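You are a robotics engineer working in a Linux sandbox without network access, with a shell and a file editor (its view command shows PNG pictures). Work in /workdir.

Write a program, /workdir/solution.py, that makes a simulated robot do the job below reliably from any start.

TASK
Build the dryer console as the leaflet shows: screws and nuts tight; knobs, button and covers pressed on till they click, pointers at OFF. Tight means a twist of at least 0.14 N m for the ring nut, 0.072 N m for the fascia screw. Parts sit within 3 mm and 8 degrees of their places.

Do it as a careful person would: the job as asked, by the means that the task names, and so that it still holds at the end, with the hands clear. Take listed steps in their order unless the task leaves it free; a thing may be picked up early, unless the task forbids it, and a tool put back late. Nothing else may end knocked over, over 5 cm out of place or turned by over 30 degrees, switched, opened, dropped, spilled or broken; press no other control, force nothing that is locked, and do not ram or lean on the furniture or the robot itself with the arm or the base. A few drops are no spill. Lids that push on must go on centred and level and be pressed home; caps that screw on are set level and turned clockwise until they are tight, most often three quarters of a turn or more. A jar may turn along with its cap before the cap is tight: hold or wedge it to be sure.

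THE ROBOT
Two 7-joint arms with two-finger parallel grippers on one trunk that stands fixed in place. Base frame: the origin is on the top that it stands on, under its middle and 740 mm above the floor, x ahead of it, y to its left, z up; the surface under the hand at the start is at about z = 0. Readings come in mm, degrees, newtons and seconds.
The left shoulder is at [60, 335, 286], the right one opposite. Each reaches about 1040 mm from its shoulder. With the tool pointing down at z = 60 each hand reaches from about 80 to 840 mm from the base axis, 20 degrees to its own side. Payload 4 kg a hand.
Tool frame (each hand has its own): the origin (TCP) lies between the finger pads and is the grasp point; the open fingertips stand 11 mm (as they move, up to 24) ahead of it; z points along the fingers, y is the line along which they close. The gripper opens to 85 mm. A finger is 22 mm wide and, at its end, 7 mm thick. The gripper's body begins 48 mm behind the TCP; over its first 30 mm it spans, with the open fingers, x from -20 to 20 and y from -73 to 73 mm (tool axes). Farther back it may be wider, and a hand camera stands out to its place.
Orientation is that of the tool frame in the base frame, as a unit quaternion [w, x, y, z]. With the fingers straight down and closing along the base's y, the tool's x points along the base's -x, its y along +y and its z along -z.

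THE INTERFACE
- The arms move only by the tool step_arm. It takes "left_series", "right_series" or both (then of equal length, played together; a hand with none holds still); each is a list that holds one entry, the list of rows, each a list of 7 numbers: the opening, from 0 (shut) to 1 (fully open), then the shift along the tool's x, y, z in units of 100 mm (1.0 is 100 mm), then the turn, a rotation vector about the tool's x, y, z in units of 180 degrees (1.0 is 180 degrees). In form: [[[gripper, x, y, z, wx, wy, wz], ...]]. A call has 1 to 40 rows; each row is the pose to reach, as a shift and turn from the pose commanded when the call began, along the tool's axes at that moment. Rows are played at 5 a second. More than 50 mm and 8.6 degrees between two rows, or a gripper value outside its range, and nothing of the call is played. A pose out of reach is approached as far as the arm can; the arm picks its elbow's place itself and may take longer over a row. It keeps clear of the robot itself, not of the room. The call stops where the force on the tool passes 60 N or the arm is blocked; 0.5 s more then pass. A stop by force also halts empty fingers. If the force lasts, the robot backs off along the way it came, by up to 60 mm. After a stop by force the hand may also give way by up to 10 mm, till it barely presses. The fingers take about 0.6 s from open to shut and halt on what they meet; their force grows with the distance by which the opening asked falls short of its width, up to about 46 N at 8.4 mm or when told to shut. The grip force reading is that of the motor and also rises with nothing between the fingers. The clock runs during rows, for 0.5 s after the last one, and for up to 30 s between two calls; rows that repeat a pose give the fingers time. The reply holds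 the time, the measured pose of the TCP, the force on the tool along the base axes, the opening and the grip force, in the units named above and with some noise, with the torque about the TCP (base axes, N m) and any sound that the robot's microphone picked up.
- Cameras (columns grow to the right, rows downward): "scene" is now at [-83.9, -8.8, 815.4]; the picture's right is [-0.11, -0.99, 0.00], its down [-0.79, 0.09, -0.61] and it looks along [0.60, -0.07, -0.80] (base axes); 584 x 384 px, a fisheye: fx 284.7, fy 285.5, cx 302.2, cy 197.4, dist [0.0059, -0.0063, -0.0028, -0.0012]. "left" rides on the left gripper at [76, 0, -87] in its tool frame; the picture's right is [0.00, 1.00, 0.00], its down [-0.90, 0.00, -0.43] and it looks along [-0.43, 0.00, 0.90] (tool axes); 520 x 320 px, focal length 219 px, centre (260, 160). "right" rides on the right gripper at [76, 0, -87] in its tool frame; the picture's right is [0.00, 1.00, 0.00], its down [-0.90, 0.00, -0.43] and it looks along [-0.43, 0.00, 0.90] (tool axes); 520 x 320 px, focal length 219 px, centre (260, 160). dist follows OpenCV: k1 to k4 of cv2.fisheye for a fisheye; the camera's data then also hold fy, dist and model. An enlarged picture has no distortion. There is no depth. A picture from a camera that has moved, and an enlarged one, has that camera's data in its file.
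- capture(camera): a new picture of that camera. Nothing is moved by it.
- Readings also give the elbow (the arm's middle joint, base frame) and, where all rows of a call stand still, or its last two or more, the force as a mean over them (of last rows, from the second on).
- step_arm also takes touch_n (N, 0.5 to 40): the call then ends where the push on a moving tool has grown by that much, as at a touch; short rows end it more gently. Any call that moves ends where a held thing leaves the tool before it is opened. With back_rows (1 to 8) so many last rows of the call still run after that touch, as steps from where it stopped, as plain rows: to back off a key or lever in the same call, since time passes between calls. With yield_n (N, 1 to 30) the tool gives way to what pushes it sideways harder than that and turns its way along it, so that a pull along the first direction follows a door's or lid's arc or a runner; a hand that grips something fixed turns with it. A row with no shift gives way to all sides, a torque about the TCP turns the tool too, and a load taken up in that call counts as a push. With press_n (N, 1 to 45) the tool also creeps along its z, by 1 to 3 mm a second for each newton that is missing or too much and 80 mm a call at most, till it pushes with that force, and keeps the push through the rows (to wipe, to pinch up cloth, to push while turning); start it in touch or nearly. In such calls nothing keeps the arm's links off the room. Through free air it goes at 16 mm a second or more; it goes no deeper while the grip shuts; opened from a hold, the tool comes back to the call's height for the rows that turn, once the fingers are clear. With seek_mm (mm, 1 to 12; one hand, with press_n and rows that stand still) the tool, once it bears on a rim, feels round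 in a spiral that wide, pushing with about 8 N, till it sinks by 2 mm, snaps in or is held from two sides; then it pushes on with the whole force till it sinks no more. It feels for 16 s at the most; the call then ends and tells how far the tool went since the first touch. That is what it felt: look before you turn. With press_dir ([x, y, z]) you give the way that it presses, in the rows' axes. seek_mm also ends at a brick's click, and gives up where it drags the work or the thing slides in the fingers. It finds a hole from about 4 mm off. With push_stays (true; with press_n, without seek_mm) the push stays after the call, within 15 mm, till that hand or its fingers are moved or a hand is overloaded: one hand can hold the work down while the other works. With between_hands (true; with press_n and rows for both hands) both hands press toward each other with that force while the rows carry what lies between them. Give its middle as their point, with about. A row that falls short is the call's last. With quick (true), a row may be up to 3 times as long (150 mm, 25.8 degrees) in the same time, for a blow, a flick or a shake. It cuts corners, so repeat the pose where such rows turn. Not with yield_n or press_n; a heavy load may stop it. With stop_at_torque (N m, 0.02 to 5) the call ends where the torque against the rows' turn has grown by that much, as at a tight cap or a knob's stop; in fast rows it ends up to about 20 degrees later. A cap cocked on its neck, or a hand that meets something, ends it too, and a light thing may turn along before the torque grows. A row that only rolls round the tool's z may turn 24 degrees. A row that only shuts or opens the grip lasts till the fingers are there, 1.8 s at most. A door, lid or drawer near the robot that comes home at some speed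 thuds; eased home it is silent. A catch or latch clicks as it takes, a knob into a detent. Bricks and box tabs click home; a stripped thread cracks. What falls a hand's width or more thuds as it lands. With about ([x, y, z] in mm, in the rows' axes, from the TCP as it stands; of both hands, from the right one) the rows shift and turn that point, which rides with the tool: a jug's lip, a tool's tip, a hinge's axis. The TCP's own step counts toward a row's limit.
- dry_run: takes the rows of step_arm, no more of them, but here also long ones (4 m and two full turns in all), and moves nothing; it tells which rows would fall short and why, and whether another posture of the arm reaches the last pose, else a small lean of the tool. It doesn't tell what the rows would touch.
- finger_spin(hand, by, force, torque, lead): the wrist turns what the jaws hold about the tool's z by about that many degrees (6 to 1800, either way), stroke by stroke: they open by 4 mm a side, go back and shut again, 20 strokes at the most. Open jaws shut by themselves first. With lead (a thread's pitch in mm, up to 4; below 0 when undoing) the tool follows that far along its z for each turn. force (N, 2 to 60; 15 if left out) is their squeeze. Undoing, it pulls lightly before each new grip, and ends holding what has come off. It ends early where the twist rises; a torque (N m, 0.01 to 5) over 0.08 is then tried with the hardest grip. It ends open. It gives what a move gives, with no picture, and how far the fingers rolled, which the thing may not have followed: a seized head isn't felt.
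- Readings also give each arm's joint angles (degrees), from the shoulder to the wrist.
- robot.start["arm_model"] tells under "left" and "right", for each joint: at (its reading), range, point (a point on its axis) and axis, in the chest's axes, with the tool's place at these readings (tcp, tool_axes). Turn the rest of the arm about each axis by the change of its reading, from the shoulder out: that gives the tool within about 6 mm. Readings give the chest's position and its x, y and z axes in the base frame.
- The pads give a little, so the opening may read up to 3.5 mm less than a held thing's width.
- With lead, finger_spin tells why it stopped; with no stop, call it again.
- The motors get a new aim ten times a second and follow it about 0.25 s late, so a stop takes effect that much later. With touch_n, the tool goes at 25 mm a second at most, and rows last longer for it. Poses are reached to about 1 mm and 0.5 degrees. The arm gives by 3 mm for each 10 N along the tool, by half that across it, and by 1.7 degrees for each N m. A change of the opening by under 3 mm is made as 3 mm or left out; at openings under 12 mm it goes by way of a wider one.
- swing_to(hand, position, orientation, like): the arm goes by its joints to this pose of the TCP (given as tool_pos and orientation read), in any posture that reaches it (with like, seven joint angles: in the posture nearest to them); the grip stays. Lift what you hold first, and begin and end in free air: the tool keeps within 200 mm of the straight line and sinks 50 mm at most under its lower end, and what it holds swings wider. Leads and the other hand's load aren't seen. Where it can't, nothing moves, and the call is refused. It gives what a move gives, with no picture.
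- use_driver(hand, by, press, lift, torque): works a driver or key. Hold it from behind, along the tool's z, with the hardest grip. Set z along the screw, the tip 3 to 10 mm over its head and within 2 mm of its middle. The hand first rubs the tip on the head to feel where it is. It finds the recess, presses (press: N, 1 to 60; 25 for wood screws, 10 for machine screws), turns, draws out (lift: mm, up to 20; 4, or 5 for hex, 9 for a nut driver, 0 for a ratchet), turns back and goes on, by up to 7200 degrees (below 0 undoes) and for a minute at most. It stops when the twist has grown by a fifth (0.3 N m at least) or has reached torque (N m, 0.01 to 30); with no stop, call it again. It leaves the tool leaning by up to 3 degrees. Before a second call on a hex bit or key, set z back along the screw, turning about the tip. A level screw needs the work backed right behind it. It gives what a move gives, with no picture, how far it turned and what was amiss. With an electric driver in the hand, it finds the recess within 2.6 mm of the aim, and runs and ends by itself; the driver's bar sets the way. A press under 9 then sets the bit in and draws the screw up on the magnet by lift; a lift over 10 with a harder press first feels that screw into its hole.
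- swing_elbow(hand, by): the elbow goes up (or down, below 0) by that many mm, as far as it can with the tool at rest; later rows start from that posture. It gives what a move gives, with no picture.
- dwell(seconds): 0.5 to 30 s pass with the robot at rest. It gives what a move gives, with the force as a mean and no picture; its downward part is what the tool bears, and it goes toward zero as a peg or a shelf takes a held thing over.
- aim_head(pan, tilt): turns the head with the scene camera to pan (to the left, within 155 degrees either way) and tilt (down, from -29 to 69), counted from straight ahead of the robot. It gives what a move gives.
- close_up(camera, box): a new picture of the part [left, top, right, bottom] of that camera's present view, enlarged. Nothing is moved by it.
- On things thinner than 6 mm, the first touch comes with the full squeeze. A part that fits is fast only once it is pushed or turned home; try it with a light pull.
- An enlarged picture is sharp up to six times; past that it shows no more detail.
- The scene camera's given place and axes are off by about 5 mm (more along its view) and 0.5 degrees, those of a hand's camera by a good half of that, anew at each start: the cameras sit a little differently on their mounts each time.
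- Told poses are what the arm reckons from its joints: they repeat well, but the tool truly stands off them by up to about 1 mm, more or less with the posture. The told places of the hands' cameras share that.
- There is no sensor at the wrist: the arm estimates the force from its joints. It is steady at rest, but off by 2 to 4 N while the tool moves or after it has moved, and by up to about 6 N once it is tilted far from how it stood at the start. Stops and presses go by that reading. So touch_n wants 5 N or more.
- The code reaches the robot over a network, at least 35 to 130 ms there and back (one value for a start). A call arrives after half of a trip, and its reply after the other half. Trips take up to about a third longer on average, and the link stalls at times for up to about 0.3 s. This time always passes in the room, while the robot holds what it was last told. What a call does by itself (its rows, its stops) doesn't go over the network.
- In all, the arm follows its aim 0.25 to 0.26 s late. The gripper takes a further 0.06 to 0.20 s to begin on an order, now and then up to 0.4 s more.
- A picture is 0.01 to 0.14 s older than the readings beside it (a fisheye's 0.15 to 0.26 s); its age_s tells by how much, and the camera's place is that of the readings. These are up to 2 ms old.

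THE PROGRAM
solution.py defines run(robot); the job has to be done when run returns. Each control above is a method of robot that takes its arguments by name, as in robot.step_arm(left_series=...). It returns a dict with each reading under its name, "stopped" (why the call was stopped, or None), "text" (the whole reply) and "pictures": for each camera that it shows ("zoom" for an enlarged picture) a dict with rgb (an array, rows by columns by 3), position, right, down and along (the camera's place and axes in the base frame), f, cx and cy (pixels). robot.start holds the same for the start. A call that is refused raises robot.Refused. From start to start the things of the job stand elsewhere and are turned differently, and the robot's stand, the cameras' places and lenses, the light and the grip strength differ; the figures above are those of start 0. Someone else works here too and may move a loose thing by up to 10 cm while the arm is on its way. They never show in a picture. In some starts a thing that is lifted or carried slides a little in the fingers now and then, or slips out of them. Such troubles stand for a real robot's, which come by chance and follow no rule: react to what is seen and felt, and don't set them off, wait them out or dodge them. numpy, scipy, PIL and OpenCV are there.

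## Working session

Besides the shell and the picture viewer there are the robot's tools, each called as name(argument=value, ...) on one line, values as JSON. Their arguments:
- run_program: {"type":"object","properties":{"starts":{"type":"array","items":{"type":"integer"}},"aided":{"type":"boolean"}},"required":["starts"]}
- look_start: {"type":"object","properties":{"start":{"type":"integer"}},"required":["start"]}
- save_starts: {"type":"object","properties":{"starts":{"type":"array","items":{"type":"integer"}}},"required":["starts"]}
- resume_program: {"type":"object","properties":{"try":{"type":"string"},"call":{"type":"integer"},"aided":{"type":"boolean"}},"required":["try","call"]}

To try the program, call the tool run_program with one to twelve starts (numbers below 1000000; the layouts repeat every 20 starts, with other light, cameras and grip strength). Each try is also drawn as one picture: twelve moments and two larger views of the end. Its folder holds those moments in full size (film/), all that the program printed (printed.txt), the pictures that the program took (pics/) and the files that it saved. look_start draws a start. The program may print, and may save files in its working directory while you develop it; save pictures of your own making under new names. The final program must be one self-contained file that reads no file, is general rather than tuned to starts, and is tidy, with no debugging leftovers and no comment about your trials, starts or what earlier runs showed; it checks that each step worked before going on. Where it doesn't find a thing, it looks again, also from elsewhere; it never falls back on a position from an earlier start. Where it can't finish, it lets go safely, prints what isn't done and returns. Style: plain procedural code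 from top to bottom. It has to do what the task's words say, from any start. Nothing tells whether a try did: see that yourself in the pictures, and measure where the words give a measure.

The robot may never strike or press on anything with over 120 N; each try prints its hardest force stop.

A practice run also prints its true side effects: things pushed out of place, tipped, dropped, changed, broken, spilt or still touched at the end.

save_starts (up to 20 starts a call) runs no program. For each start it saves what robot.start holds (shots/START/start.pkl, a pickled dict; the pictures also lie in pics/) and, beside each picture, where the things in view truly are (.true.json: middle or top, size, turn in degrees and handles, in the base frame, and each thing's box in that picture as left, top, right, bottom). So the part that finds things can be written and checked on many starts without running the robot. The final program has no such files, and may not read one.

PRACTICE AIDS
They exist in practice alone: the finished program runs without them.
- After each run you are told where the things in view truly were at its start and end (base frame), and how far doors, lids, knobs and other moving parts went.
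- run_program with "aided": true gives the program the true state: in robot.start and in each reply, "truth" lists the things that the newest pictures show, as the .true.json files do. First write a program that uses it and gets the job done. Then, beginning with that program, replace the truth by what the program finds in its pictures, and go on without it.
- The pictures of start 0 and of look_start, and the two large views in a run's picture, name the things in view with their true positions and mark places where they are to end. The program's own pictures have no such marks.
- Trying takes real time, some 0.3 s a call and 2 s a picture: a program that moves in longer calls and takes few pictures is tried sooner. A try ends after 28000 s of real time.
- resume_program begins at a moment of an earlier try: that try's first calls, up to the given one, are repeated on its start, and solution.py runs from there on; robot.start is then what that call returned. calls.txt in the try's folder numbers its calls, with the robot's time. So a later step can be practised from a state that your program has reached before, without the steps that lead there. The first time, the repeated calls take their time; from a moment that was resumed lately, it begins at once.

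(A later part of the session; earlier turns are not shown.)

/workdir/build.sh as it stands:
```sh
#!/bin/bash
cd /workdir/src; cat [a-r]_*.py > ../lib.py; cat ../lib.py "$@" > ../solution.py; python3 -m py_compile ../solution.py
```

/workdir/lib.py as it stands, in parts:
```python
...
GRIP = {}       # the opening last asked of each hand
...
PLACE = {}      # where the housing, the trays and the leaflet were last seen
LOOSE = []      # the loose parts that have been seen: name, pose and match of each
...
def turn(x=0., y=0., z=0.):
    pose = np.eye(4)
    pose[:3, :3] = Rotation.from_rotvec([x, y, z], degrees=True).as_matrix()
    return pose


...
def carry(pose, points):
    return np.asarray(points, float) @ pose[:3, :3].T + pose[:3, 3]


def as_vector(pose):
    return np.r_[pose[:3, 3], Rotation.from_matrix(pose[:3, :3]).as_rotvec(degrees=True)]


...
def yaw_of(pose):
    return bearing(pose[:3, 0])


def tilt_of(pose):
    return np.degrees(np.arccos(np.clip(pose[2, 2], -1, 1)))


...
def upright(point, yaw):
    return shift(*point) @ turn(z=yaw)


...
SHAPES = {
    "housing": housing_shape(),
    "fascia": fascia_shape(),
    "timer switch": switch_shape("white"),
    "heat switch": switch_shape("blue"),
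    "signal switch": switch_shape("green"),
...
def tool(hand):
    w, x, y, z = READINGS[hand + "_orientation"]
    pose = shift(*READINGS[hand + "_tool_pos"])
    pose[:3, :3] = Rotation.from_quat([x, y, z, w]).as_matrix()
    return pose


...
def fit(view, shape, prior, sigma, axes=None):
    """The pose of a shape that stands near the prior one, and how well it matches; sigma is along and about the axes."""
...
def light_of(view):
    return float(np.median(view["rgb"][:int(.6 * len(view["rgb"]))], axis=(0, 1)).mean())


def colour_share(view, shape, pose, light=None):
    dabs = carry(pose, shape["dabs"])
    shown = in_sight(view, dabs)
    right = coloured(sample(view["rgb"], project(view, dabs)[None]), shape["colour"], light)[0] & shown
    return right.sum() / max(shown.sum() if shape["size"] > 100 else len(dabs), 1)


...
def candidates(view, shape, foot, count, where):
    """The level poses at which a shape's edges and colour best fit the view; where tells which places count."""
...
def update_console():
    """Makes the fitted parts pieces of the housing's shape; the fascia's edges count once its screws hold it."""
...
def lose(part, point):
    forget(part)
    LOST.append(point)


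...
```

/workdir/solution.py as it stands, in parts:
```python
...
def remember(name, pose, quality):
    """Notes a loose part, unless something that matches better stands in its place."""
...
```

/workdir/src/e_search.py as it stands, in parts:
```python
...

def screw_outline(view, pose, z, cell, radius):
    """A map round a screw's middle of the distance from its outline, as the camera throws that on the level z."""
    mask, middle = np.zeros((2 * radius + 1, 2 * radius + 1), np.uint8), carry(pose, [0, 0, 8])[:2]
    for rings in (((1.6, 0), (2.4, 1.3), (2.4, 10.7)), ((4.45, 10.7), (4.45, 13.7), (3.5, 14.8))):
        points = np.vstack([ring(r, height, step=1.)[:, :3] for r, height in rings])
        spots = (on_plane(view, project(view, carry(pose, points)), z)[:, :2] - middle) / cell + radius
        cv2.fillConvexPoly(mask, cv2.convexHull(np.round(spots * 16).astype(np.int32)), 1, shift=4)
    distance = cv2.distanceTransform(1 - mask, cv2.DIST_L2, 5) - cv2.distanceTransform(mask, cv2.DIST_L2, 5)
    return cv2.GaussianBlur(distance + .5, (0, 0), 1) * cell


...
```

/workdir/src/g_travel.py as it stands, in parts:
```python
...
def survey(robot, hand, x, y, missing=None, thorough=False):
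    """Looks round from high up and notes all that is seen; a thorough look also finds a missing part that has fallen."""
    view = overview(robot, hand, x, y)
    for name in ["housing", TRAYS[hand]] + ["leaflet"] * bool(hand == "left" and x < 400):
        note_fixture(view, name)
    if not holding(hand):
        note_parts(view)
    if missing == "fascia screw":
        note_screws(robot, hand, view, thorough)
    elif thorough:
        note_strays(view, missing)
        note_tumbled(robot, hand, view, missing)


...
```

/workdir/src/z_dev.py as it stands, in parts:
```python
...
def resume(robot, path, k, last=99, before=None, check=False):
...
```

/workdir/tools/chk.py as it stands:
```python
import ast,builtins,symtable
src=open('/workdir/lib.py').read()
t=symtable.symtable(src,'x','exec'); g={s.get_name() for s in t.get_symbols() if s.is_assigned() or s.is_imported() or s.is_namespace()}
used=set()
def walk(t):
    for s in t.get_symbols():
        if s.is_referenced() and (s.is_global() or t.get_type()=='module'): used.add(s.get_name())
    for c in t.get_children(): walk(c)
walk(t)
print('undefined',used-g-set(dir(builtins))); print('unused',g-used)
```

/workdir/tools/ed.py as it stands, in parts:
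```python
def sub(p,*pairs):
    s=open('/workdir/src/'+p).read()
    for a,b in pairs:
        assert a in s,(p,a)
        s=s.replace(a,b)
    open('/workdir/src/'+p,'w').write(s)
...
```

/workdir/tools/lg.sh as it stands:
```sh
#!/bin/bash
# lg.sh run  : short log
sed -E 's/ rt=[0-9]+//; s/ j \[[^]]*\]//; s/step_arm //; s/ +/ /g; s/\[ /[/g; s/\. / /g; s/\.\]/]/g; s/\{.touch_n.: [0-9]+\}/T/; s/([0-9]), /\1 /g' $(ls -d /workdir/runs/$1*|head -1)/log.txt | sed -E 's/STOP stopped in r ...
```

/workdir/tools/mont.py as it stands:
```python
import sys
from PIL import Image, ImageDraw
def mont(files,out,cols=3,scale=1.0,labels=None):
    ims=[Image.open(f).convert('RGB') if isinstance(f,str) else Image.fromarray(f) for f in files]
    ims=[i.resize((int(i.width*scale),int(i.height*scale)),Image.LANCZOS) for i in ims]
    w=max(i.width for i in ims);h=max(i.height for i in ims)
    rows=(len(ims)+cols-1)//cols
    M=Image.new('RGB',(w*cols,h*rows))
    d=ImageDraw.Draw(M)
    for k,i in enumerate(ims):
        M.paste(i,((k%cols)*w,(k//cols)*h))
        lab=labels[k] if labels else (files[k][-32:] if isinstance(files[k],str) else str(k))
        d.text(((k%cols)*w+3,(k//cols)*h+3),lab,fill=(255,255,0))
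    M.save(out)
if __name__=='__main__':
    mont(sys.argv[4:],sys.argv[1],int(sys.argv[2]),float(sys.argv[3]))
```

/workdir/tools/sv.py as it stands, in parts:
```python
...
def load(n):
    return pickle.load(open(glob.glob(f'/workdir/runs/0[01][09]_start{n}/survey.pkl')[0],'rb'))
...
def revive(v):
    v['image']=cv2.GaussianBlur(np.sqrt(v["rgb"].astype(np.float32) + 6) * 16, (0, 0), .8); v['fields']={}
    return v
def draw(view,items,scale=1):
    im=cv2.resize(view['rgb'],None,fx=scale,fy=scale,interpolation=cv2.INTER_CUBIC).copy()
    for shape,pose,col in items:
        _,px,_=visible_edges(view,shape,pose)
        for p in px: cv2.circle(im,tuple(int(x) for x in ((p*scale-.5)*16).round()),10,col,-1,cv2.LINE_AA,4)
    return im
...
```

View /workdir/view/a.png

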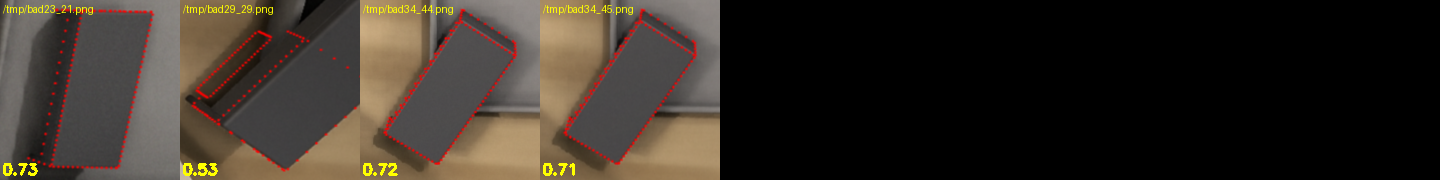

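```bash
cd /workdir; cat tools/sv.py; cat > /tmp/c1.py <<'E'
import sys,time; sys.path.insert(0,'/workdir/tools')
from sv import *
np.set_printoptions(precision=1,suppress=True,linewidth=170)
D=pickle.load(open('/tmp/drops.pkl','rb'))
for i,d in enumerate(D):
    if d['name']!='fascia': continue
    print(i,{k:v for k,v in d['t'].items() if k!='box'}, d['point'], as_vector(d['PLACE']['housing']))
    cv2.imwrite(f'/tmp/fa{i}.png',d['view']['rgb'][...,::-1])
E
python3 /tmp/c1.py; python3 tools/mont.py view/a.png 2 .7 /tmp/fa*.png
```

```text
import sys,pickle,glob,json
sys.path.insert(0,'/workdir'); sys.path.insert(0,'/workdir/tools')
import numpy as np, cv2
from mont import mont
def load(n):
    return pickle.load(open(glob.glob(f'/workdir/runs/0[01][09]_start{n}/survey.pkl')[0],'rb'))
def truth(n):
    out=[]
    for f in glob.glob(f'/workdir/shots/{n}/pics/000_*.true.json'):
        for t in json.load(open(f))['things']:
            if not any(o['name']==t['name'] and np.linalg.norm(np.array(o['centre'])-t['centre'])<2 for o in out): out.append(t)
    return out
import lib
from lib import *
def revive(v):
    v['image']=cv2.GaussianBlur(np.sqrt(v["rgb"].astype(np.float32) + 6) * 16, (0, 0), .8); v['fields']={}
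    return v
def draw(view,items,scale=1):
    im=cv2.resize(view['rgb'],None,fx=scale,fy=scale,interpolation=cv2.INTER_CUBIC).copy()
    for shape,pose,col in items:
        _,px,_=visible_edges(view,shape,pose)
        for p in px: cv2.circle(im,tuple(int(x) for x in ((p*scale-.5)*16).round()),10,col,-1,cv2.LINE_AA,4)
    return im
def crop(view,im,point,half,scale=1,out=None):
    p=project(view,np.array(point,float))*scale
    c=cv2.getRectSubPix(im,(int(2*half*scale),int(2*half*scale)),(float(p[0]),float(p[1])))
    return c if out is None else cv2.resize(c,(out,out),interpolation=cv2.INTER_CUBIC)
11 {'name': 'console fascia', 'centre': [494.0, -159.0, 50.0], 'size': [444.0, 58.0, 5.0], 'yaw': 86.0, 'tilt': 32, 'foot_top_z': [33.0, 68.0]} [ 502.  -161.4   91.7] [ 502.1 -161.6    0.     0.     0.    89.4]
24 {'name': 'console fascia', 'centre': [456.0, -233.0, 62.0], 'size': [444.0, 58.0, 5.0], 'yaw': 82.0, 'tilt': 7, 'foot_top_z': [33.0, 90.0]} [ 460.6 -232.    93.3] [ 460.3 -232.4    0.     0.     0.    82.7]
35 {'name': 'console fascia', 'centre': [518.0, -219.0, 49.0], 'size': [444.0, 58.0, 5.0], 'yaw': 83.0, 'tilt': 4, 'foot_top_z': [33.0, 66.0]} [ 528.8 -212.2   93.1] [ 528.3 -211.8    0.     0.     0.    85.5]
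47 {'name': 'console fascia', 'centre': [517.0, -122.0, 41.0], 'size': [444.0, 58.0, 5.0], 'yaw': 89.0, 'tilt': 1, 'foot_top_z': [33.0, 48.0]} [ 467.1 -127.    91.9] [ 467.7 -126.7    0.     0.     0.    87. ]
56 {'name': 'console fascia', 'centre': [614.0, -245.0, 19.0], 'size': [444.0, 58.0, 5.0], 'yaw': 96.0, 'tilt': 0, 'foot_top_z': [16.0, 21.0]} [ 505.  -273.9  115.2] [ 462.7 -284.9    0.     0.     0.    92.9]
67 {'name': 'console fascia', 'centre': [508.0, -250.0, 48.0], 'size': [444.0, 58.0, 5.0], 'yaw': 94.0, 'tilt': 9, 'foot_top_z': [32.0, 63.0]} [ 503.9 -260.6   92. ] [ 503.4 -261.2    0.     0.     0.    95.8]
```

View /workdir/view/a.png

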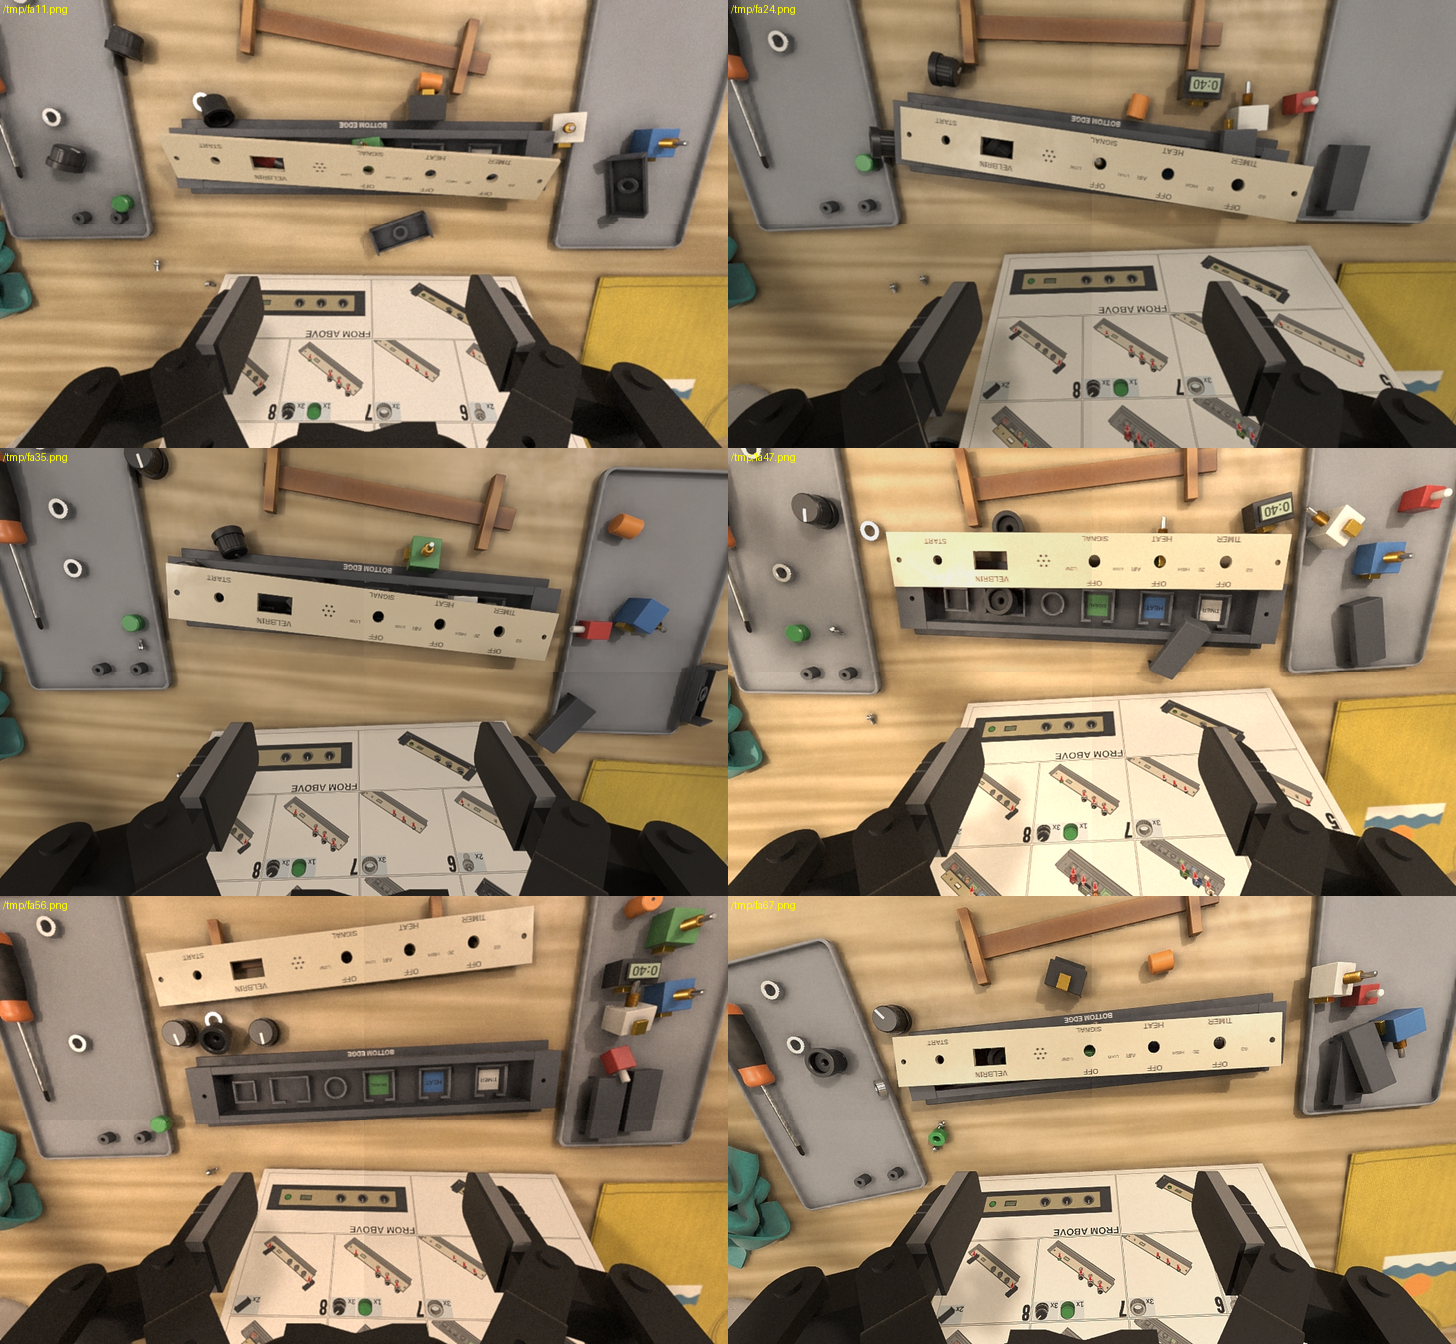

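```bash
cd /workdir; cat > /tmp/c2.py <<'E'
import sys,time; sys.path.insert(0,'/workdir/tools')
from sv import *
np.set_printoptions(precision=1,suppress=True,linewidth=170)
D=pickle.load(open('/tmp/drops.pkl','rb'))
def search_fallen_fascia(view):
    shape = SHAPES["fascia"]
    results = [(guess @ turn(z=yaw) @ turn(x=roll), 0.) for foot in (5., 50.) for guess in candidates(view, shape, foot, 2, anywhere)
               for yaw, roll in product((0, 180), range(-60, 61, 30))]
    for count, sigma in ((40, [6, 8, 12, 12, 3, 2]), (8, [4, 4, 8, 8, 2, 1]), (4, [2, 2, 3, 4, 1, .5])):
        results = [fit(view, shape, pose, sigma, upright(pose[:3, 3], yaw_of(pose))) for pose, _ in results[:count]]
        results.sort(key=match_of, reverse=True)
    return results
for i,d in enumerate(D):
    if d['name']!='fascia': continue
    PLACE.clear(); PLACE.update(d['PLACE']); update_console()
    v=revive(dict(d['view'])); t=time.time()
    r=search_fallen_fascia(v)
    print(i,d['t']['centre'],d['t']['yaw'],d['t']['tilt'],f'{time.time()-t:.0f}s')
    for p,q in r: print('   ',f'{q:.2f}',carry(p,[0,0,2.5]),f'{yaw_of(p):.0f} {tilt_of(p):.0f}', f"{colour_share(v,SHAPES['fascia'],p,light_of(v)):.1f}")
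    if r: cv2.imwrite(f'/tmp/fa{i}.png',draw(v,[(SHAPES['fascia'],r[0][0],(255,0,0))])[60:380,:,::-1])
E
python3 /tmp/c2.py
```

```text
11 [494.0, -159.0, 50.0] 86.0 32 6s
    0.60 [ 493.1 -159.3   50.3] 86 31 1.0
    0.60 [ 493.1 -159.3   50.3] 86 31 1.0
    0.44 [ 494.7 -160.3   51.6] 86 26 1.0
    0.42 [ 494.7 -160.6   51.3] 86 26 1.0
24 [456.0, -233.0, 62.0] 82.0 7 7s
    0.67 [ 456.6 -232.9   62.9] 82 7 1.0
    0.67 [ 456.6 -232.9   63. ] 82 7 1.0
    0.67 [ 456.6 -232.9   63. ] 82 7 1.0
    0.29 [ 454.3 -249.1   67.7] -99 2 1.0
35 [518.0, -219.0, 49.0] 83.0 4 7s
    0.68 [ 516.6 -219.1   48.8] 83 4 1.0
    0.68 [ 516.6 -219.    48.8] 83 4 1.0
    0.68 [ 516.6 -219.1   48.8] 83 4 1.0
    0.68 [ 516.6 -219.1   48.9] 83 4 1.0
47 [517.0, -122.0, 41.0] 89.0 1 7s
    0.71 [ 517.3 -122.7   40.8] 89 2 1.0
    0.71 [ 517.3 -122.7   40.8] 89 2 1.0
    0.71 [ 517.3 -122.7   40.8] 89 2 1.0
    0.71 [ 517.3 -122.7   40.8] 89 2 1.0
56 [614.0, -245.0, 19.0] 96.0 0 7s
    0.70 [ 613.1 -245.3   18. ] 96 2 1.0
    0.70 [ 613.1 -245.3   18. ] 96 2 1.0
    0.70 [ 613.1 -245.3   18. ] 96 2 1.0
    0.60 [ 613.5 -245.    16.6] 96 21 1.0
67 [508.0, -250.0, 48.0] 94.0 9 7s
    0.72 [ 506.3 -250.3   47.8] 93 8 1.0
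    0.72 [ 506.3 -250.3   47.8] 93 8 1.0
    0.72 [ 506.3 -250.3   47.8] 93 8 1.0
    0.72 [ 506.3 -250.3   47.8] 93 8 1.0
```

```bash
cd /workdir; cat > /tmp/e.py <<'E'
import sys; sys.path.insert(0,'/workdir/tools')
from ed import *
sub('e_search.py',('def screw_outline(', '''def search_fallen_fascia(view):
    """The poses and matches of the fascia, however high and aslant it lies; the best comes first."""
    shape = SHAPES["fascia"]
    results = [(guess @ turn(z=yaw) @ turn(x=roll), 0.) for foot in (5., 50.) for guess in candidates(view, shape, foot, 2, anywhere)
               for yaw, roll in product((0, 180), range(-60, 61, 30))]
    for count, sigma in ((40, [6, 8, 12, 12, 3, 2]), (8, [4, 4, 8, 8, 2, 1]), (4, [2, 2, 3, 4, 1, .5])):
        results = [fit(view, shape, pose, sigma, upright(pose[:3, 3], yaw_of(pose))) for pose, _ in results[:count]]
        results.sort(key=match_of, reverse=True)
    return [result for result in results if result[1] > .48]


def screw_outline('''))
sub('g_travel.py',('''    elif thorough:
        note_strays''','''    elif thorough and missing == "fascia":
        for pose, quality in search_fallen_fascia(view)[:1]:
            remember(missing, pose, quality)
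    elif thorough:
        note_strays'''))
E
cat tools/ed.py; python3 /tmp/e.py; ./build.sh; python3 tools/chk.py; grep -c . solution.py; grep "^== step" runs/033_start33/log.txt runs/033_start35/log.txt | awk '{printf "%s:%s ", $3, $(NF-1)} END{print ""}'
```

```text
def sub(p,*pairs):
    s=open('/workdir/src/'+p).read()
    for a,b in pairs:
        assert a in s,(p,a)
        s=s.replace(a,b)
    open('/workdir/src/'+p,'w').write(s)
def block(p,a,b,new):
    s=open('/workdir/src/'+p).read(); i=s.index(a); j=s.index(b,i+1) if b else len(s)
    open('/workdir/src/'+p,'w').write(s[:i]+new+s[j:])
undefined set()
unused {'run', 'BY_ITS_SHANK', 'ANYHOW'}
1450
0:51 1:65 2:82 3:96 4:110 5:125 6:146 7:163 8:204 9:251 10:282 11:331 12:361 13:385 14:409 15:432 16:456 17:479 0:51 1:65 2:79 3:93 4:108 5:122 6:143 7:158 8:308 9:367 10:412 11:443 12:475 13:505 14:530 15:569 16:600 17:626 
```

```bash
cd /workdir; cat > src/t_a.py <<'E'
def run(robot):
    def before(robot):
        GRIP["right"] = 0
        for p in [p for p in LOOSE if p["name"] == "signal switch"]: lose(p, tool("right")[:3, 3])
    resume(robot, "033_start37", 2, 3, before, True)
E
./build.sh z_dev.py t_a.py
```

```text
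(no output)
```

resume_program(try="033_start37", call=98)

```text
start 37: the program ran to its end; ended at 1173 s after 427 calls; force stops 0; side effects: none; picture: runs/036_start37/film.png
truly, at the start (base frame, mm): console housing middle [471.0, -171.0, 17.0], turned 91.0 degrees; timer switch middle [592.0, -562.0, 32.0], turned 90.0 degrees; heat switch middle [520.0, -562.0, 32.0], turned 90.0 degrees; signal switch middle [664.0, -562.0, 32.0], turned 90.0 degrees; buzzer middle [667.0, -477.0, 17.0], turned 90.0 degrees; time display middle [592.0, -477.0, 21.0], turned 90.0 degrees; start switch middle [523.0, -477.0, 26.0], turned 90.0 degrees; console fascia middle [681.0, -169.0, 19.0], turned 86.0 degrees; ring nut middle [684.0, 189.0, 8.0], turned 84.0 degrees; control knob middle [678.0, 132.0, 17.0], turned 84.0 degrees; ring nut middle [618.0, 195.0, 8.0], turned 84.0 degrees; control knob middle [613.0, 139.0, 17.0], turned 84.0 degrees; ring nut middle [553.0, 202.0, 8.0], turned 84.0 degrees; control knob middle [547.0, 145.0, 17.0], turned 84.0 degrees; start button middle [483.0, 180.0, 11.0], turned 55.0 degrees; end cover middle [434.0, -559.0, 15.0], turned 90.0 degrees
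truly, at the end (base frame, mm): console housing middle [471.0, -171.0, 17.0], turned 91.0 degrees; timer switch middle [472.0, -345.0, 35.0], turned 91.0 degrees; heat switch middle [470.0, -253.0, 33.0], turned 91.0 degrees; signal switch middle [468.0, -180.0, 33.0], turned 91.0 degrees; console fascia middle [681.0, -169.0, 19.0], turned 86.0 degrees; control knob middle [678.0, 132.0, 17.0], turned 84.0 degrees; control knob middle [613.0, 139.0, 17.0], turned 84.0 degrees; ring nut middle [553.0, 202.0, 8.0], turned 84.0 degrees; control knob middle [547.0, 145.0, 17.0], turned 84.0 degrees; start button middle [483.0, 180.0, 11.0], turned 55.0 degrees; fascia screw middle [361.0, 202.0, 4.0], turned -15.0 degrees; end cover middle [434.0, -559.0, 15.0], turned 90.0 degrees; fascia screw middle [459.0, 223.0, 8.0], turned -15.0 degrees; end cover middle [434.0, -475.0, 15.0], turned 90.0 degrees; switch tray middle [542.0, -517.0, 6.0], turned 90.0 degrees; dryer console leaflet middle [257.0, -209.0, 133.0], turned 89.0 degrees
timer switch: the fingers came down on something; trying again
timer switch: the fingers came down on something; trying again
timer switch: the fingers came down on something; trying again
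timer switch: the fingers came down on something; trying again
timer switch: the fingers came down on something; trying again
timer switch: the fingers came down on something; trying again
timer switch: the fingers came down on something; trying again
timer switch: the fingers came down on something; trying again
timer switch: the fingers came down on something; trying again
timer switch: the fingers came down on something; trying again
timer switch: the fingers came down on something; trying again
timer switch: the fingers came down on something; trying again
timer switch: the fingers came down on something; trying again
timer switch: the fingers came down on something; trying again
timer switch: the fingers came down on something; trying again
timer switch: the fingers came down on something; trying again
k_seats
    install(robot, name, seat)
    ~~~~~~~^^^^^^^^^^^^^^^^^^^
  File "solution.py", line 1923, in install
    return _install0(robot, name, seat)
  File "solution.py", line 1803, in install
    raise Trouble(f"the {name} can't be fitted")
<run_path>.Trouble: the timer switch can't be fitted
```

```bash
cd /workdir; cat tools/st.sh tools/vv.sh; grep -n "== step\|MISHAP\|plan \|tumbled" runs/036_start37/log.txt | cut -c1-200 | head -70
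```

```text
#!/bin/bash
# st.sh run from-pattern to-pattern [width]
/workdir/tools/lg.sh $1 450 | sed -n "/$2/,/$3/p" | grep -v SURVEY | sed -E 's/(left|right) hand out of reach, approached as far as the arm can/OOR/; s/ t=[0-9.]+//; s/\(1 is at the shoulder\)//; s/fascia screw/screw/; s/<(bring|install)//; s/STOP stopped in row [0-9]* \([a-z]* hand\):/STOP/' | cut -c1-${4:-150}
#!/bin/bash
# vv.sh run cols scale [numbers...] : montage of overlays
d=$(ls -d /workdir/runs/$1*|head -1); c=$2; s=$3; shift 3; rm -f /workdir/view/a.png; cd $d
if [ $# = 0 ]; then f=$(ls v*.jpg); else f=""; for n in "$@"; do f="$f $(printf v%03d.jpg $n)"; done; fi
python3 /workdir/tools/mont.py /workdir/view/a.png $c $s $f 2>&1 | tail -1
1:== step 2 signal switch call 92 t=0
3:   tumbled v001 signal switch [ 586. -374.    0.] q=0.60 [ 587. -376.   18.] tilt 90 col 1.00
5:   plan right w 58.0 lean -35 hand [ 581. -368.   32.  305.  -29.  -20.] target [-389. -133.    3.   -1.   -0.  179.] 0.2s
16:   plan right w 58.0 lean -35 hand [ 582. -367.   32.  305.  -29.  -20.] target [-389. -133.    3.   -1.   -0.  179.] 0.2s
39:   plan right w 45.9 lean 0 hand [ 606. -558.   42.  180.    0.    0.] target [-9.  0.  5.  0.  0.  0.] 0.0s
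42:   plan right w 45.9 lean 0 hand [ 607. -558.   42.  180.    0.    0.] target [-9.  0.  5.  0.  0.  0.] 0.0s
67:   tumbled v007 timer switch [ 474. -327.   22.] q=0.64 [ 473. -336.   28.] tilt 55 col 1.00
68:== step 0 timer switch call 148 t=233.1
69:   plan right w 58.0 lean -35 hand [ 473. -346.   42.   90.   35.    0.] target [-387.  -64.    4.    0.   -0.   59.] 0.2s
80:   plan right w 58.0 lean -35 hand [ 474. -347.   44.   91.   35.    0.] target [-387.  -63.    3.   -0.   -0.   59.] 0.2s
83:!! MISHAP the fingers came down on something
85:   plan right w 58.0 lean -35 hand [ 474. -347.   44.   91.   35.    0.] target [-387.  -63.    3.   -0.   -0.  -31.] 0.2s
98:   plan right w 58.0 lean -35 hand [ 474. -347.   44.   91.   35.    1.] target [-387.  -64.    3.   -0.   -0.  -31.] 0.2s
101:!! MISHAP the fingers came down on something
103:   plan right w 58.0 lean -35 hand [ 474. -347.   44.   91.   35.    1.] target [-389. -134.    3.   -0.   -0.   59.] 0.2s
116:   plan right w 58.0 lean -35 hand [ 474. -347.   43.   91.   35.    1.] target [-389. -134.    4.   -0.   -0.   59.] 0.2s
119:!! MISHAP the fingers came down on something
121:   plan right w 58.0 lean -35 hand [ 474. -347.   43.   91.   35.    1.] target [-389. -134.    4.   -0.   -0.   29.] 0.2s
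134:   plan right w 58.0 lean -35 hand [ 475. -347.   43.   91.   35.    0.] target [-388. -133.    3.   -0.   -0.   29.] 0.2s
137:!! MISHAP the fingers came down on something
139:   plan right w 58.0 lean -35 hand [ 475. -347.   43.   91.   35.    0.] target [-389. -168.    3.   -0.   -0.   59.] 0.2s
152:   plan right w 58.0 lean -35 hand [ 474. -347.   44.   91.   35.    0.] target [-389. -169.    3.   -0.   -0.   59.] 0.2s
155:!! MISHAP the fingers came down on something
157:   plan right w 58.0 lean -35 hand [ 474. -347.   44.   91.   35.    0.] target [-387.  -64.    3.   -0.   -0.   59.] 0.2s
170:   plan right w 58.0 lean -35 hand [ 474. -347.   43.   91.   35.    1.] target [-387.  -64.    3.   -0.   -0.   59.] 0.2s
173:!! MISHAP the fingers came down on something
175:   plan right w 58.0 lean -35 hand [ 474. -347.   43.   91.   35.    1.] target [-387.  -64.    3.   -0.   -0.   89.] 0.2s
188:   plan right w 58.0 lean -35 hand [ 475. -347.   43.   91.   35.    0.] target [-387.  -63.    3.   -0.   -0.   89.] 0.2s
191:!! MISHAP the fingers came down on something
193:   plan right w 58.0 lean -35 hand [ 475. -347.   43.   91.   35.    0.] target [-387.  -63.    3.   -0.   -0.   89.] 0.2s
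206:   plan right w 58.0 lean -35 hand [ 474. -347.   44.   91.   35.    0.] target [-387.  -64.    3.   -0.   -0.   89.] 0.2s
209:!! MISHAP the fingers came down on something
235:   tumbled v016 timer switch [ 706. -414.    0.] q=-0.04 [ 676. -407.   16.] tilt 107 col 0.58
236:   tumbled v017 timer switch [ 734. -386.    0.] q=-0.00 [ 714. -361.   30.] tilt 135 col 0.00
237:   tumbled v018 timer switch [ 610. -398.    0.] q=0.00 [ 629. -403.   26.] tilt 110 col 0.08
238:   tumbled v019 timer switch [ 558. -110.    0.] q=-0.00 [ 540. -151.   40.] tilt 172 col 0.00
239:   tumbled v020 timer switch [ 618. -210.    0.] q=-0.00 [ 620. -237.   36.] tilt 145 col 0.00
240:   tumbled v021 timer switch [ 454. -242.    0.] q=0.00 [ 483. -260.   54.] tilt 167 col 0.00
243:   tumbled v022 timer switch [ 738. -602.    0.] q=0.00 [ 717. -574.   39.] tilt 154 col 0.17
244:   tumbled v023 timer switch [ 746. -494.    0.] q=0.00 [ 718. -516.   38.] tilt 153 col 0.00
245:   tumbled v024 timer switch [ 734. -806.    0.] q=0.00 [ 749. -757.   38.] tilt 165 col 0.00
246:   tumbled v025 timer switch [ 678. -630.    0.] q=-0.00 [ 650. -615.   35.] tilt 145 col 0.00
247:   tumbled v026 timer switch [ 686. -698.    0.] q=-0.25 [ 664. -701.   36.] tilt 150 col 0.50
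250:   tumbled v027 timer switch [434.  99.   0.] q=0.18 [425.  80.  28.] tilt 119 col 1.00
251:   tumbled v028 timer switch [494.  91.   0.] q=0.00 [461. 106.  36.] tilt 162 col 0.83
252:   tumbled v029 timer switch [322.  39.   0.] q=0.06 [322.  27.  38.] tilt 155 col 0.58
253:   tumbled v030 timer switch [394.   3.   0.] q=0.00 [411.   9.  39.] tilt 172 col 0.92
254:   tumbled v031 timer switch [234.  91.   0.] q=-0.00 [235. 112.  36.] tilt 154 col 0.33
255:   tumbled v032 timer switch [ 538. -305.    0.] q=-0.05 [ 505. -273.   42.] tilt 164 col 0.75
256:   tumbled v033 timer switch [390. -33.   0.] q=0.00 [411.  -2.  40.] tilt 168 col 1.00
257:   tumbled v034 timer switch [514. 331.   0.] q=0.00 [524. 307.  35.] tilt 133 col 0.83
258:   tumbled v035 timer switch [330. 279.   0.] q=-0.02 [333. 287.  42.] tilt 149 col 0.75
259:   tumbled v036 timer switch [450. 163.   0.] q=0.03 [429. 145.  38.] tilt 153 col 1.00
260:   tumbled v037 timer switch [550. -37.   0.] q=-0.07 [522. -37.  40.] tilt 164 col 1.00
261:   tumbled v038 timer switch [530.  83.   0.] q=-0.03 [506. 101.  23.] tilt 107 col 0.83
264:   tumbled v039 timer switch [750.  66.   0.] q=-0.13 [734.  55.  25.] tilt 50 col 0.58
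265:   tumbled v040 timer switch [750. 306.   0.] q=-0.10 [734. 266.  39.] tilt 162 col 0.50
266:   tumbled v041 timer switch [554.  86.   0.] q=-0.05 [551.  91.  30.] tilt 134 col 1.00
267:   tumbled v042 timer switch [706.  82.   0.] q=0.03 [678.  90.  21.] tilt 100 col 0.92
268:   tumbled v043 timer switch [610.  66.   0.] q=0.08 [632.  95.  39.] tilt 177 col 0.83
269:   tumbled v044 timer switch [750. -54.   0.] q=-0.04 [737. -16.  28.] tilt 134 col 0.75
270:   tumbled v045 timer switch [642.  86.   0.] q=0.02 [662.  95.  24.] tilt 88 col 1.00
271:   tumbled v046 timer switch [750. 418.   0.] q=0.00 [748. 399.  30.] tilt 135 col 0.00
272:   tumbled v047 timer switch [522. 434.   0.] q=-0.17 [510. 429.  34.] tilt 136 col 0.50
273:   tumbled v048 timer switch [750. 238.   0.] q=0.00 [736. 251.  24.] tilt 77 col 0.17
274:   tumbled v049 timer switch [654. 326.   0.] q=0.02 [650. 288.  38.] tilt 156 col 1.00
275:   tumbled v050 timer switch [514. 350.   0.] q=-0.18 [511. 315.  17.] tilt 108 col 0.67
278:   tumbled v051 timer switch [ 590. -409.    0.] q=0.00 [ 567. -392.   20.] tilt 44 col 1.00
279:   tumbled v052 timer switch [394. -21.   0.] q=0.04 [409. -41.  37.] tilt 150 col 1.00
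280:   tumbled v053 timer switch [442.  99.   0.] q=0.25 [444.  97.  35.] tilt 145 col 1.00
```

```bash
cd /workdir; sed -n '60,102p' runs/036_start37/log.txt | grep -v SURVEY | cut -c1-190; tools/vv.sh 036 3 1 7 8 9
```

```text
   fit v006 signal switch q=0.63 [ 470.6 -180.     5.2    0.2    0.2   90.9] d [ 0.4  0.7  0.4 -0.1 -0.1 -0.2] 
   fit v006 signal switch q=0.63 [ 470.9 -179.7    5.8   -0.5   -1.4   91.2] d [ 0.7  0.3  1.  -1.5 -0.7  0. ] W
146 t=231.1 rt=191 travel<hand_over step_arm r 18  [473.6, -288.1, 114.6] F [-0.1, -0.2, 1.3] w 49.5 0.0 j [-6, 30, -16, 108, 11, 44, 32] 
147 t=233.1 rt=194 travel<hand_over step_arm r 7  [474.4, -327.0, 91.0] F [-0.9, 0.0, 0.4] w 49.5 0.1 j [-2, 31, -3, 110, 3, 38, -1] 
   fit v007 housing q=0.70 [ 469.8 -171.1   -0.6   -0.1   -0.    91.1] d [ 0.5  1.3 -0.4 -0.1  0.1 -0. ] 
   fit v007 timer switch q=0.22 [ 473.  -325.1    4.8   -0.2    0.    92.6] d [ 1.2 -0.3  0.2 -0.   0.1  1.5] 
   fit v007 timer switch q=0.26 [ 468.5 -321.9    6.4    3.2   10.5   90.8] d [ 4.4  4.2  1.8  8.8  4.4 -0.1] W
   tumbled v007 timer switch [ 474. -327.   22.] q=0.64 [ 473. -336.   28.] tilt 55 col 1.00
== step 0 timer switch call 148 t=233.1
   plan right w 58.0 lean -35 hand [ 473. -346.   42.   90.   35.    0.] target [-387.  -64.    4.    0.   -0.   59.] 0.2s
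149 t=245.8 rt=219 travel<travel step_arm r 4  [473.3, -371.4, 150.4] F [-1.3, 0.3, 1.3] w 57.7 0.0 j [-7, 25, -2, 106, 1, 49, 0] 
150 t=248.6 rt=224 swing<travel swing_to r   [473.0, -372.1, 150.2] F [-1.0, -1.2, 0.6] w 57.7 0.2 j [-27, 36, 1, 99, -34, 68, -42] 
151 t=249.6 rt=225 travel<approach step_arm r 2  [472.7, -370.4, 78.4] F [-1.8, -1.2, 1.3] w 57.7 0.1 j [-28, 44, 0, 102, -37, 58, -36] 
   fit v008 housing q=0.64 [ 471.1 -171.5    0.2   -0.1    0.2   91. ] d [-0.4 -1.   0.6  0.1  0.1 -0.1] 
   fit v008 timer switch q=0.67 [ 474.1 -323.8   20.2   42.7  -42.    83.3] d [ 0.4 -1.   1.1 -0.4 -0.4  1.1] W
   fit v008 timer switch q=0.67 [ 474.1 -323.9   20.2   42.7  -42.    83.3] d [-0.  -0.1  0.  -0.  -0.   0. ] W
   fit v008 timer switch q=0.67 [ 474.1 -323.8   20.2   42.7  -42.    83.3] d [ 0.4 -1.1  1.1 -0.4 -0.4  1.2] W
   fit v008 timer switch q=0.67 [ 474.1 -324.2   20.1   42.4  -41.9   83.6] d [ 0.  -0.3  0.  -0.2 -0.2  0.1] W
   fit v008 timer switch q=0.67 [ 474.1 -323.8   20.2   42.7  -42.    83.3] d [ 0.4 -1.   1.1 -0.4 -0.4  1.1] W
   fit v008 timer switch q=0.68 [ 474.1 -324.2   20.1   42.4  -41.9   83.6] d [ 0.  -0.3  0.  -0.3 -0.2  0.1] W
   plan right w 58.0 lean -35 hand [ 474. -347.   44.   91.   35.    0.] target [-387.  -63.    3.   -0.   -0.   59.] 0.2s
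153 t=251.1 rt=229 take<bring step_arm r 1  [475.0, -365.3, 68.8] F [-0.5, 0.1, 1.2] w 57.7 0.1 j [-27, 45, 0, 102, -37, 58, -35] 
154 t=252.7 rt=231 feel_down<take step_arm r 1 {'touch_n': 7} [474.5, -356.4, 55.7] F [-1.6, 1.3, 2.3] w 57.7 0.1 j [-27, 46, -2, 103, -37, 55, -35] STOP stopped in row 1 (right hand): the f
!! MISHAP the fingers came down on something
155 t=253.6 rt=233 back_off<back_off step_arm r 2  [474.1, -355.8, 115.4] F [-0.9, -0.2, 1.8] w 57.7 0.0 j [-26, 39, 0, 102, -35, 62, -40] 
   plan right w 58.0 lean -35 hand [ 474. -347.   44.   91.   35.    0.] target [-387.  -63.    3.   -0.   -0.  -31.] 0.2s
156 t=254.7 rt=235 stand_up<travel step_arm r 1  [473.7, -356.0, 149.6] F [-1.2, -0.1, 0.1] w 57.7 0.0 j [-26, 36, 0, 100, -34, 66, -43] 
157 t=257.7 rt=239 swing<stand_up swing_to r   [473.9, -356.2, 149.9] F [-0.8, -0.4, 0.4] w 57.7 0.1 j [-4, 25, 0, 106, 0, 48, 1] 
158 t=258.8 rt=240 travel<travel step_arm r 3  [474.5, -373.2, 150.3] F [-0.7, 0.9, -0.2] w 57.7 0.0 j [-6, 26, 1, 105, 0, 49, 1] 
159 t=261.7 rt=245 swing<travel swing_to r   [474.7, -373.6, 149.6] F [-0.2, -0.8, 3.1] w 57.7 0.0 j [-27, 36, 2, 99, -34, 68, -42] 
160 t=262.7 rt=247 travel<approach step_arm r 2  [474.5, -372.9, 81.5] F [-1.3, -0.8, 2.2] w 57.7 0.0 j [-29, 44, -1, 101, -36, 60, -36] 
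   fit v009 housing q=0.63 [ 470.4 -171.     0.2   -0.     0.1   91. ] d [0.6 0.6 0.5 0.1 0.1 0. ] 
   fit v009 timer switch q=0.72 [ 473.6 -323.4   19.9   42.5  -41.8   83.3] d [ 0.1  0.3 -0.1 -0.1  0.2 -0.3] W
   fit v009 timer switch q=0.72 [ 473.6 -323.4   19.9   42.5  -41.8   83.3] d [ 0.  0. -0.  0. -0.  0.] W
   fit v009 timer switch q=0.72 [ 473.6 -323.4   19.9   42.5  -41.8   83.3] d [ 0.1  0.3 -0.1 -0.1  0.2 -0.3] W
   fit v009 timer switch q=0.72 [ 473.6 -323.4   19.9   42.5  -41.8   83.3] d [ 0.  0. -0. -0.  0. -0.] W
   fit v009 timer switch q=0.72 [ 473.6 -323.4   19.9   42.5  -41.8   83.3] d [ 0.1  0.3 -0.1 -0.1  0.2 -0.3] W
   fit v009 timer switch q=0.72 [ 473.6 -323.4   19.9   42.5  -41.8   83.3] d [ 0. -0. -0. -0. -0. -0.] W
   plan right w 58.0 lean -35 hand [ 474. -347.   44.   91.   35.    1.] target [-387.  -64.    3.   -0.   -0.  -31.] 0.2s
162 t=264.2 rt=250 take<bring step_arm r 1  [474.4, -364.2, 68.4] F [-1.8, -0.1, 2.3] w 57.7 0.0 j [-28, 45, -1, 102, -36, 57, -36] 
163 t=265.8 rt=253 feel_down<take step_arm r 1 {'touch_n': 7} [474.4, -353.7, 55.8] F [-1.1, 0.2, 2.7] w 57.7 0.0 j [-27, 46, -2, 103, -37, 55, -35] STOP stopped in row 1 (right hand): the f
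!! MISHAP the fingers came down on something
164 t=266.9 rt=255 back_off<back_off step_arm r 2  [473.8, -354.9, 114.7] F [-1.0, -0.3, 1.1] w 57.7 0.0 j [-26, 39, 0, 102, -35, 61, -40] 
```

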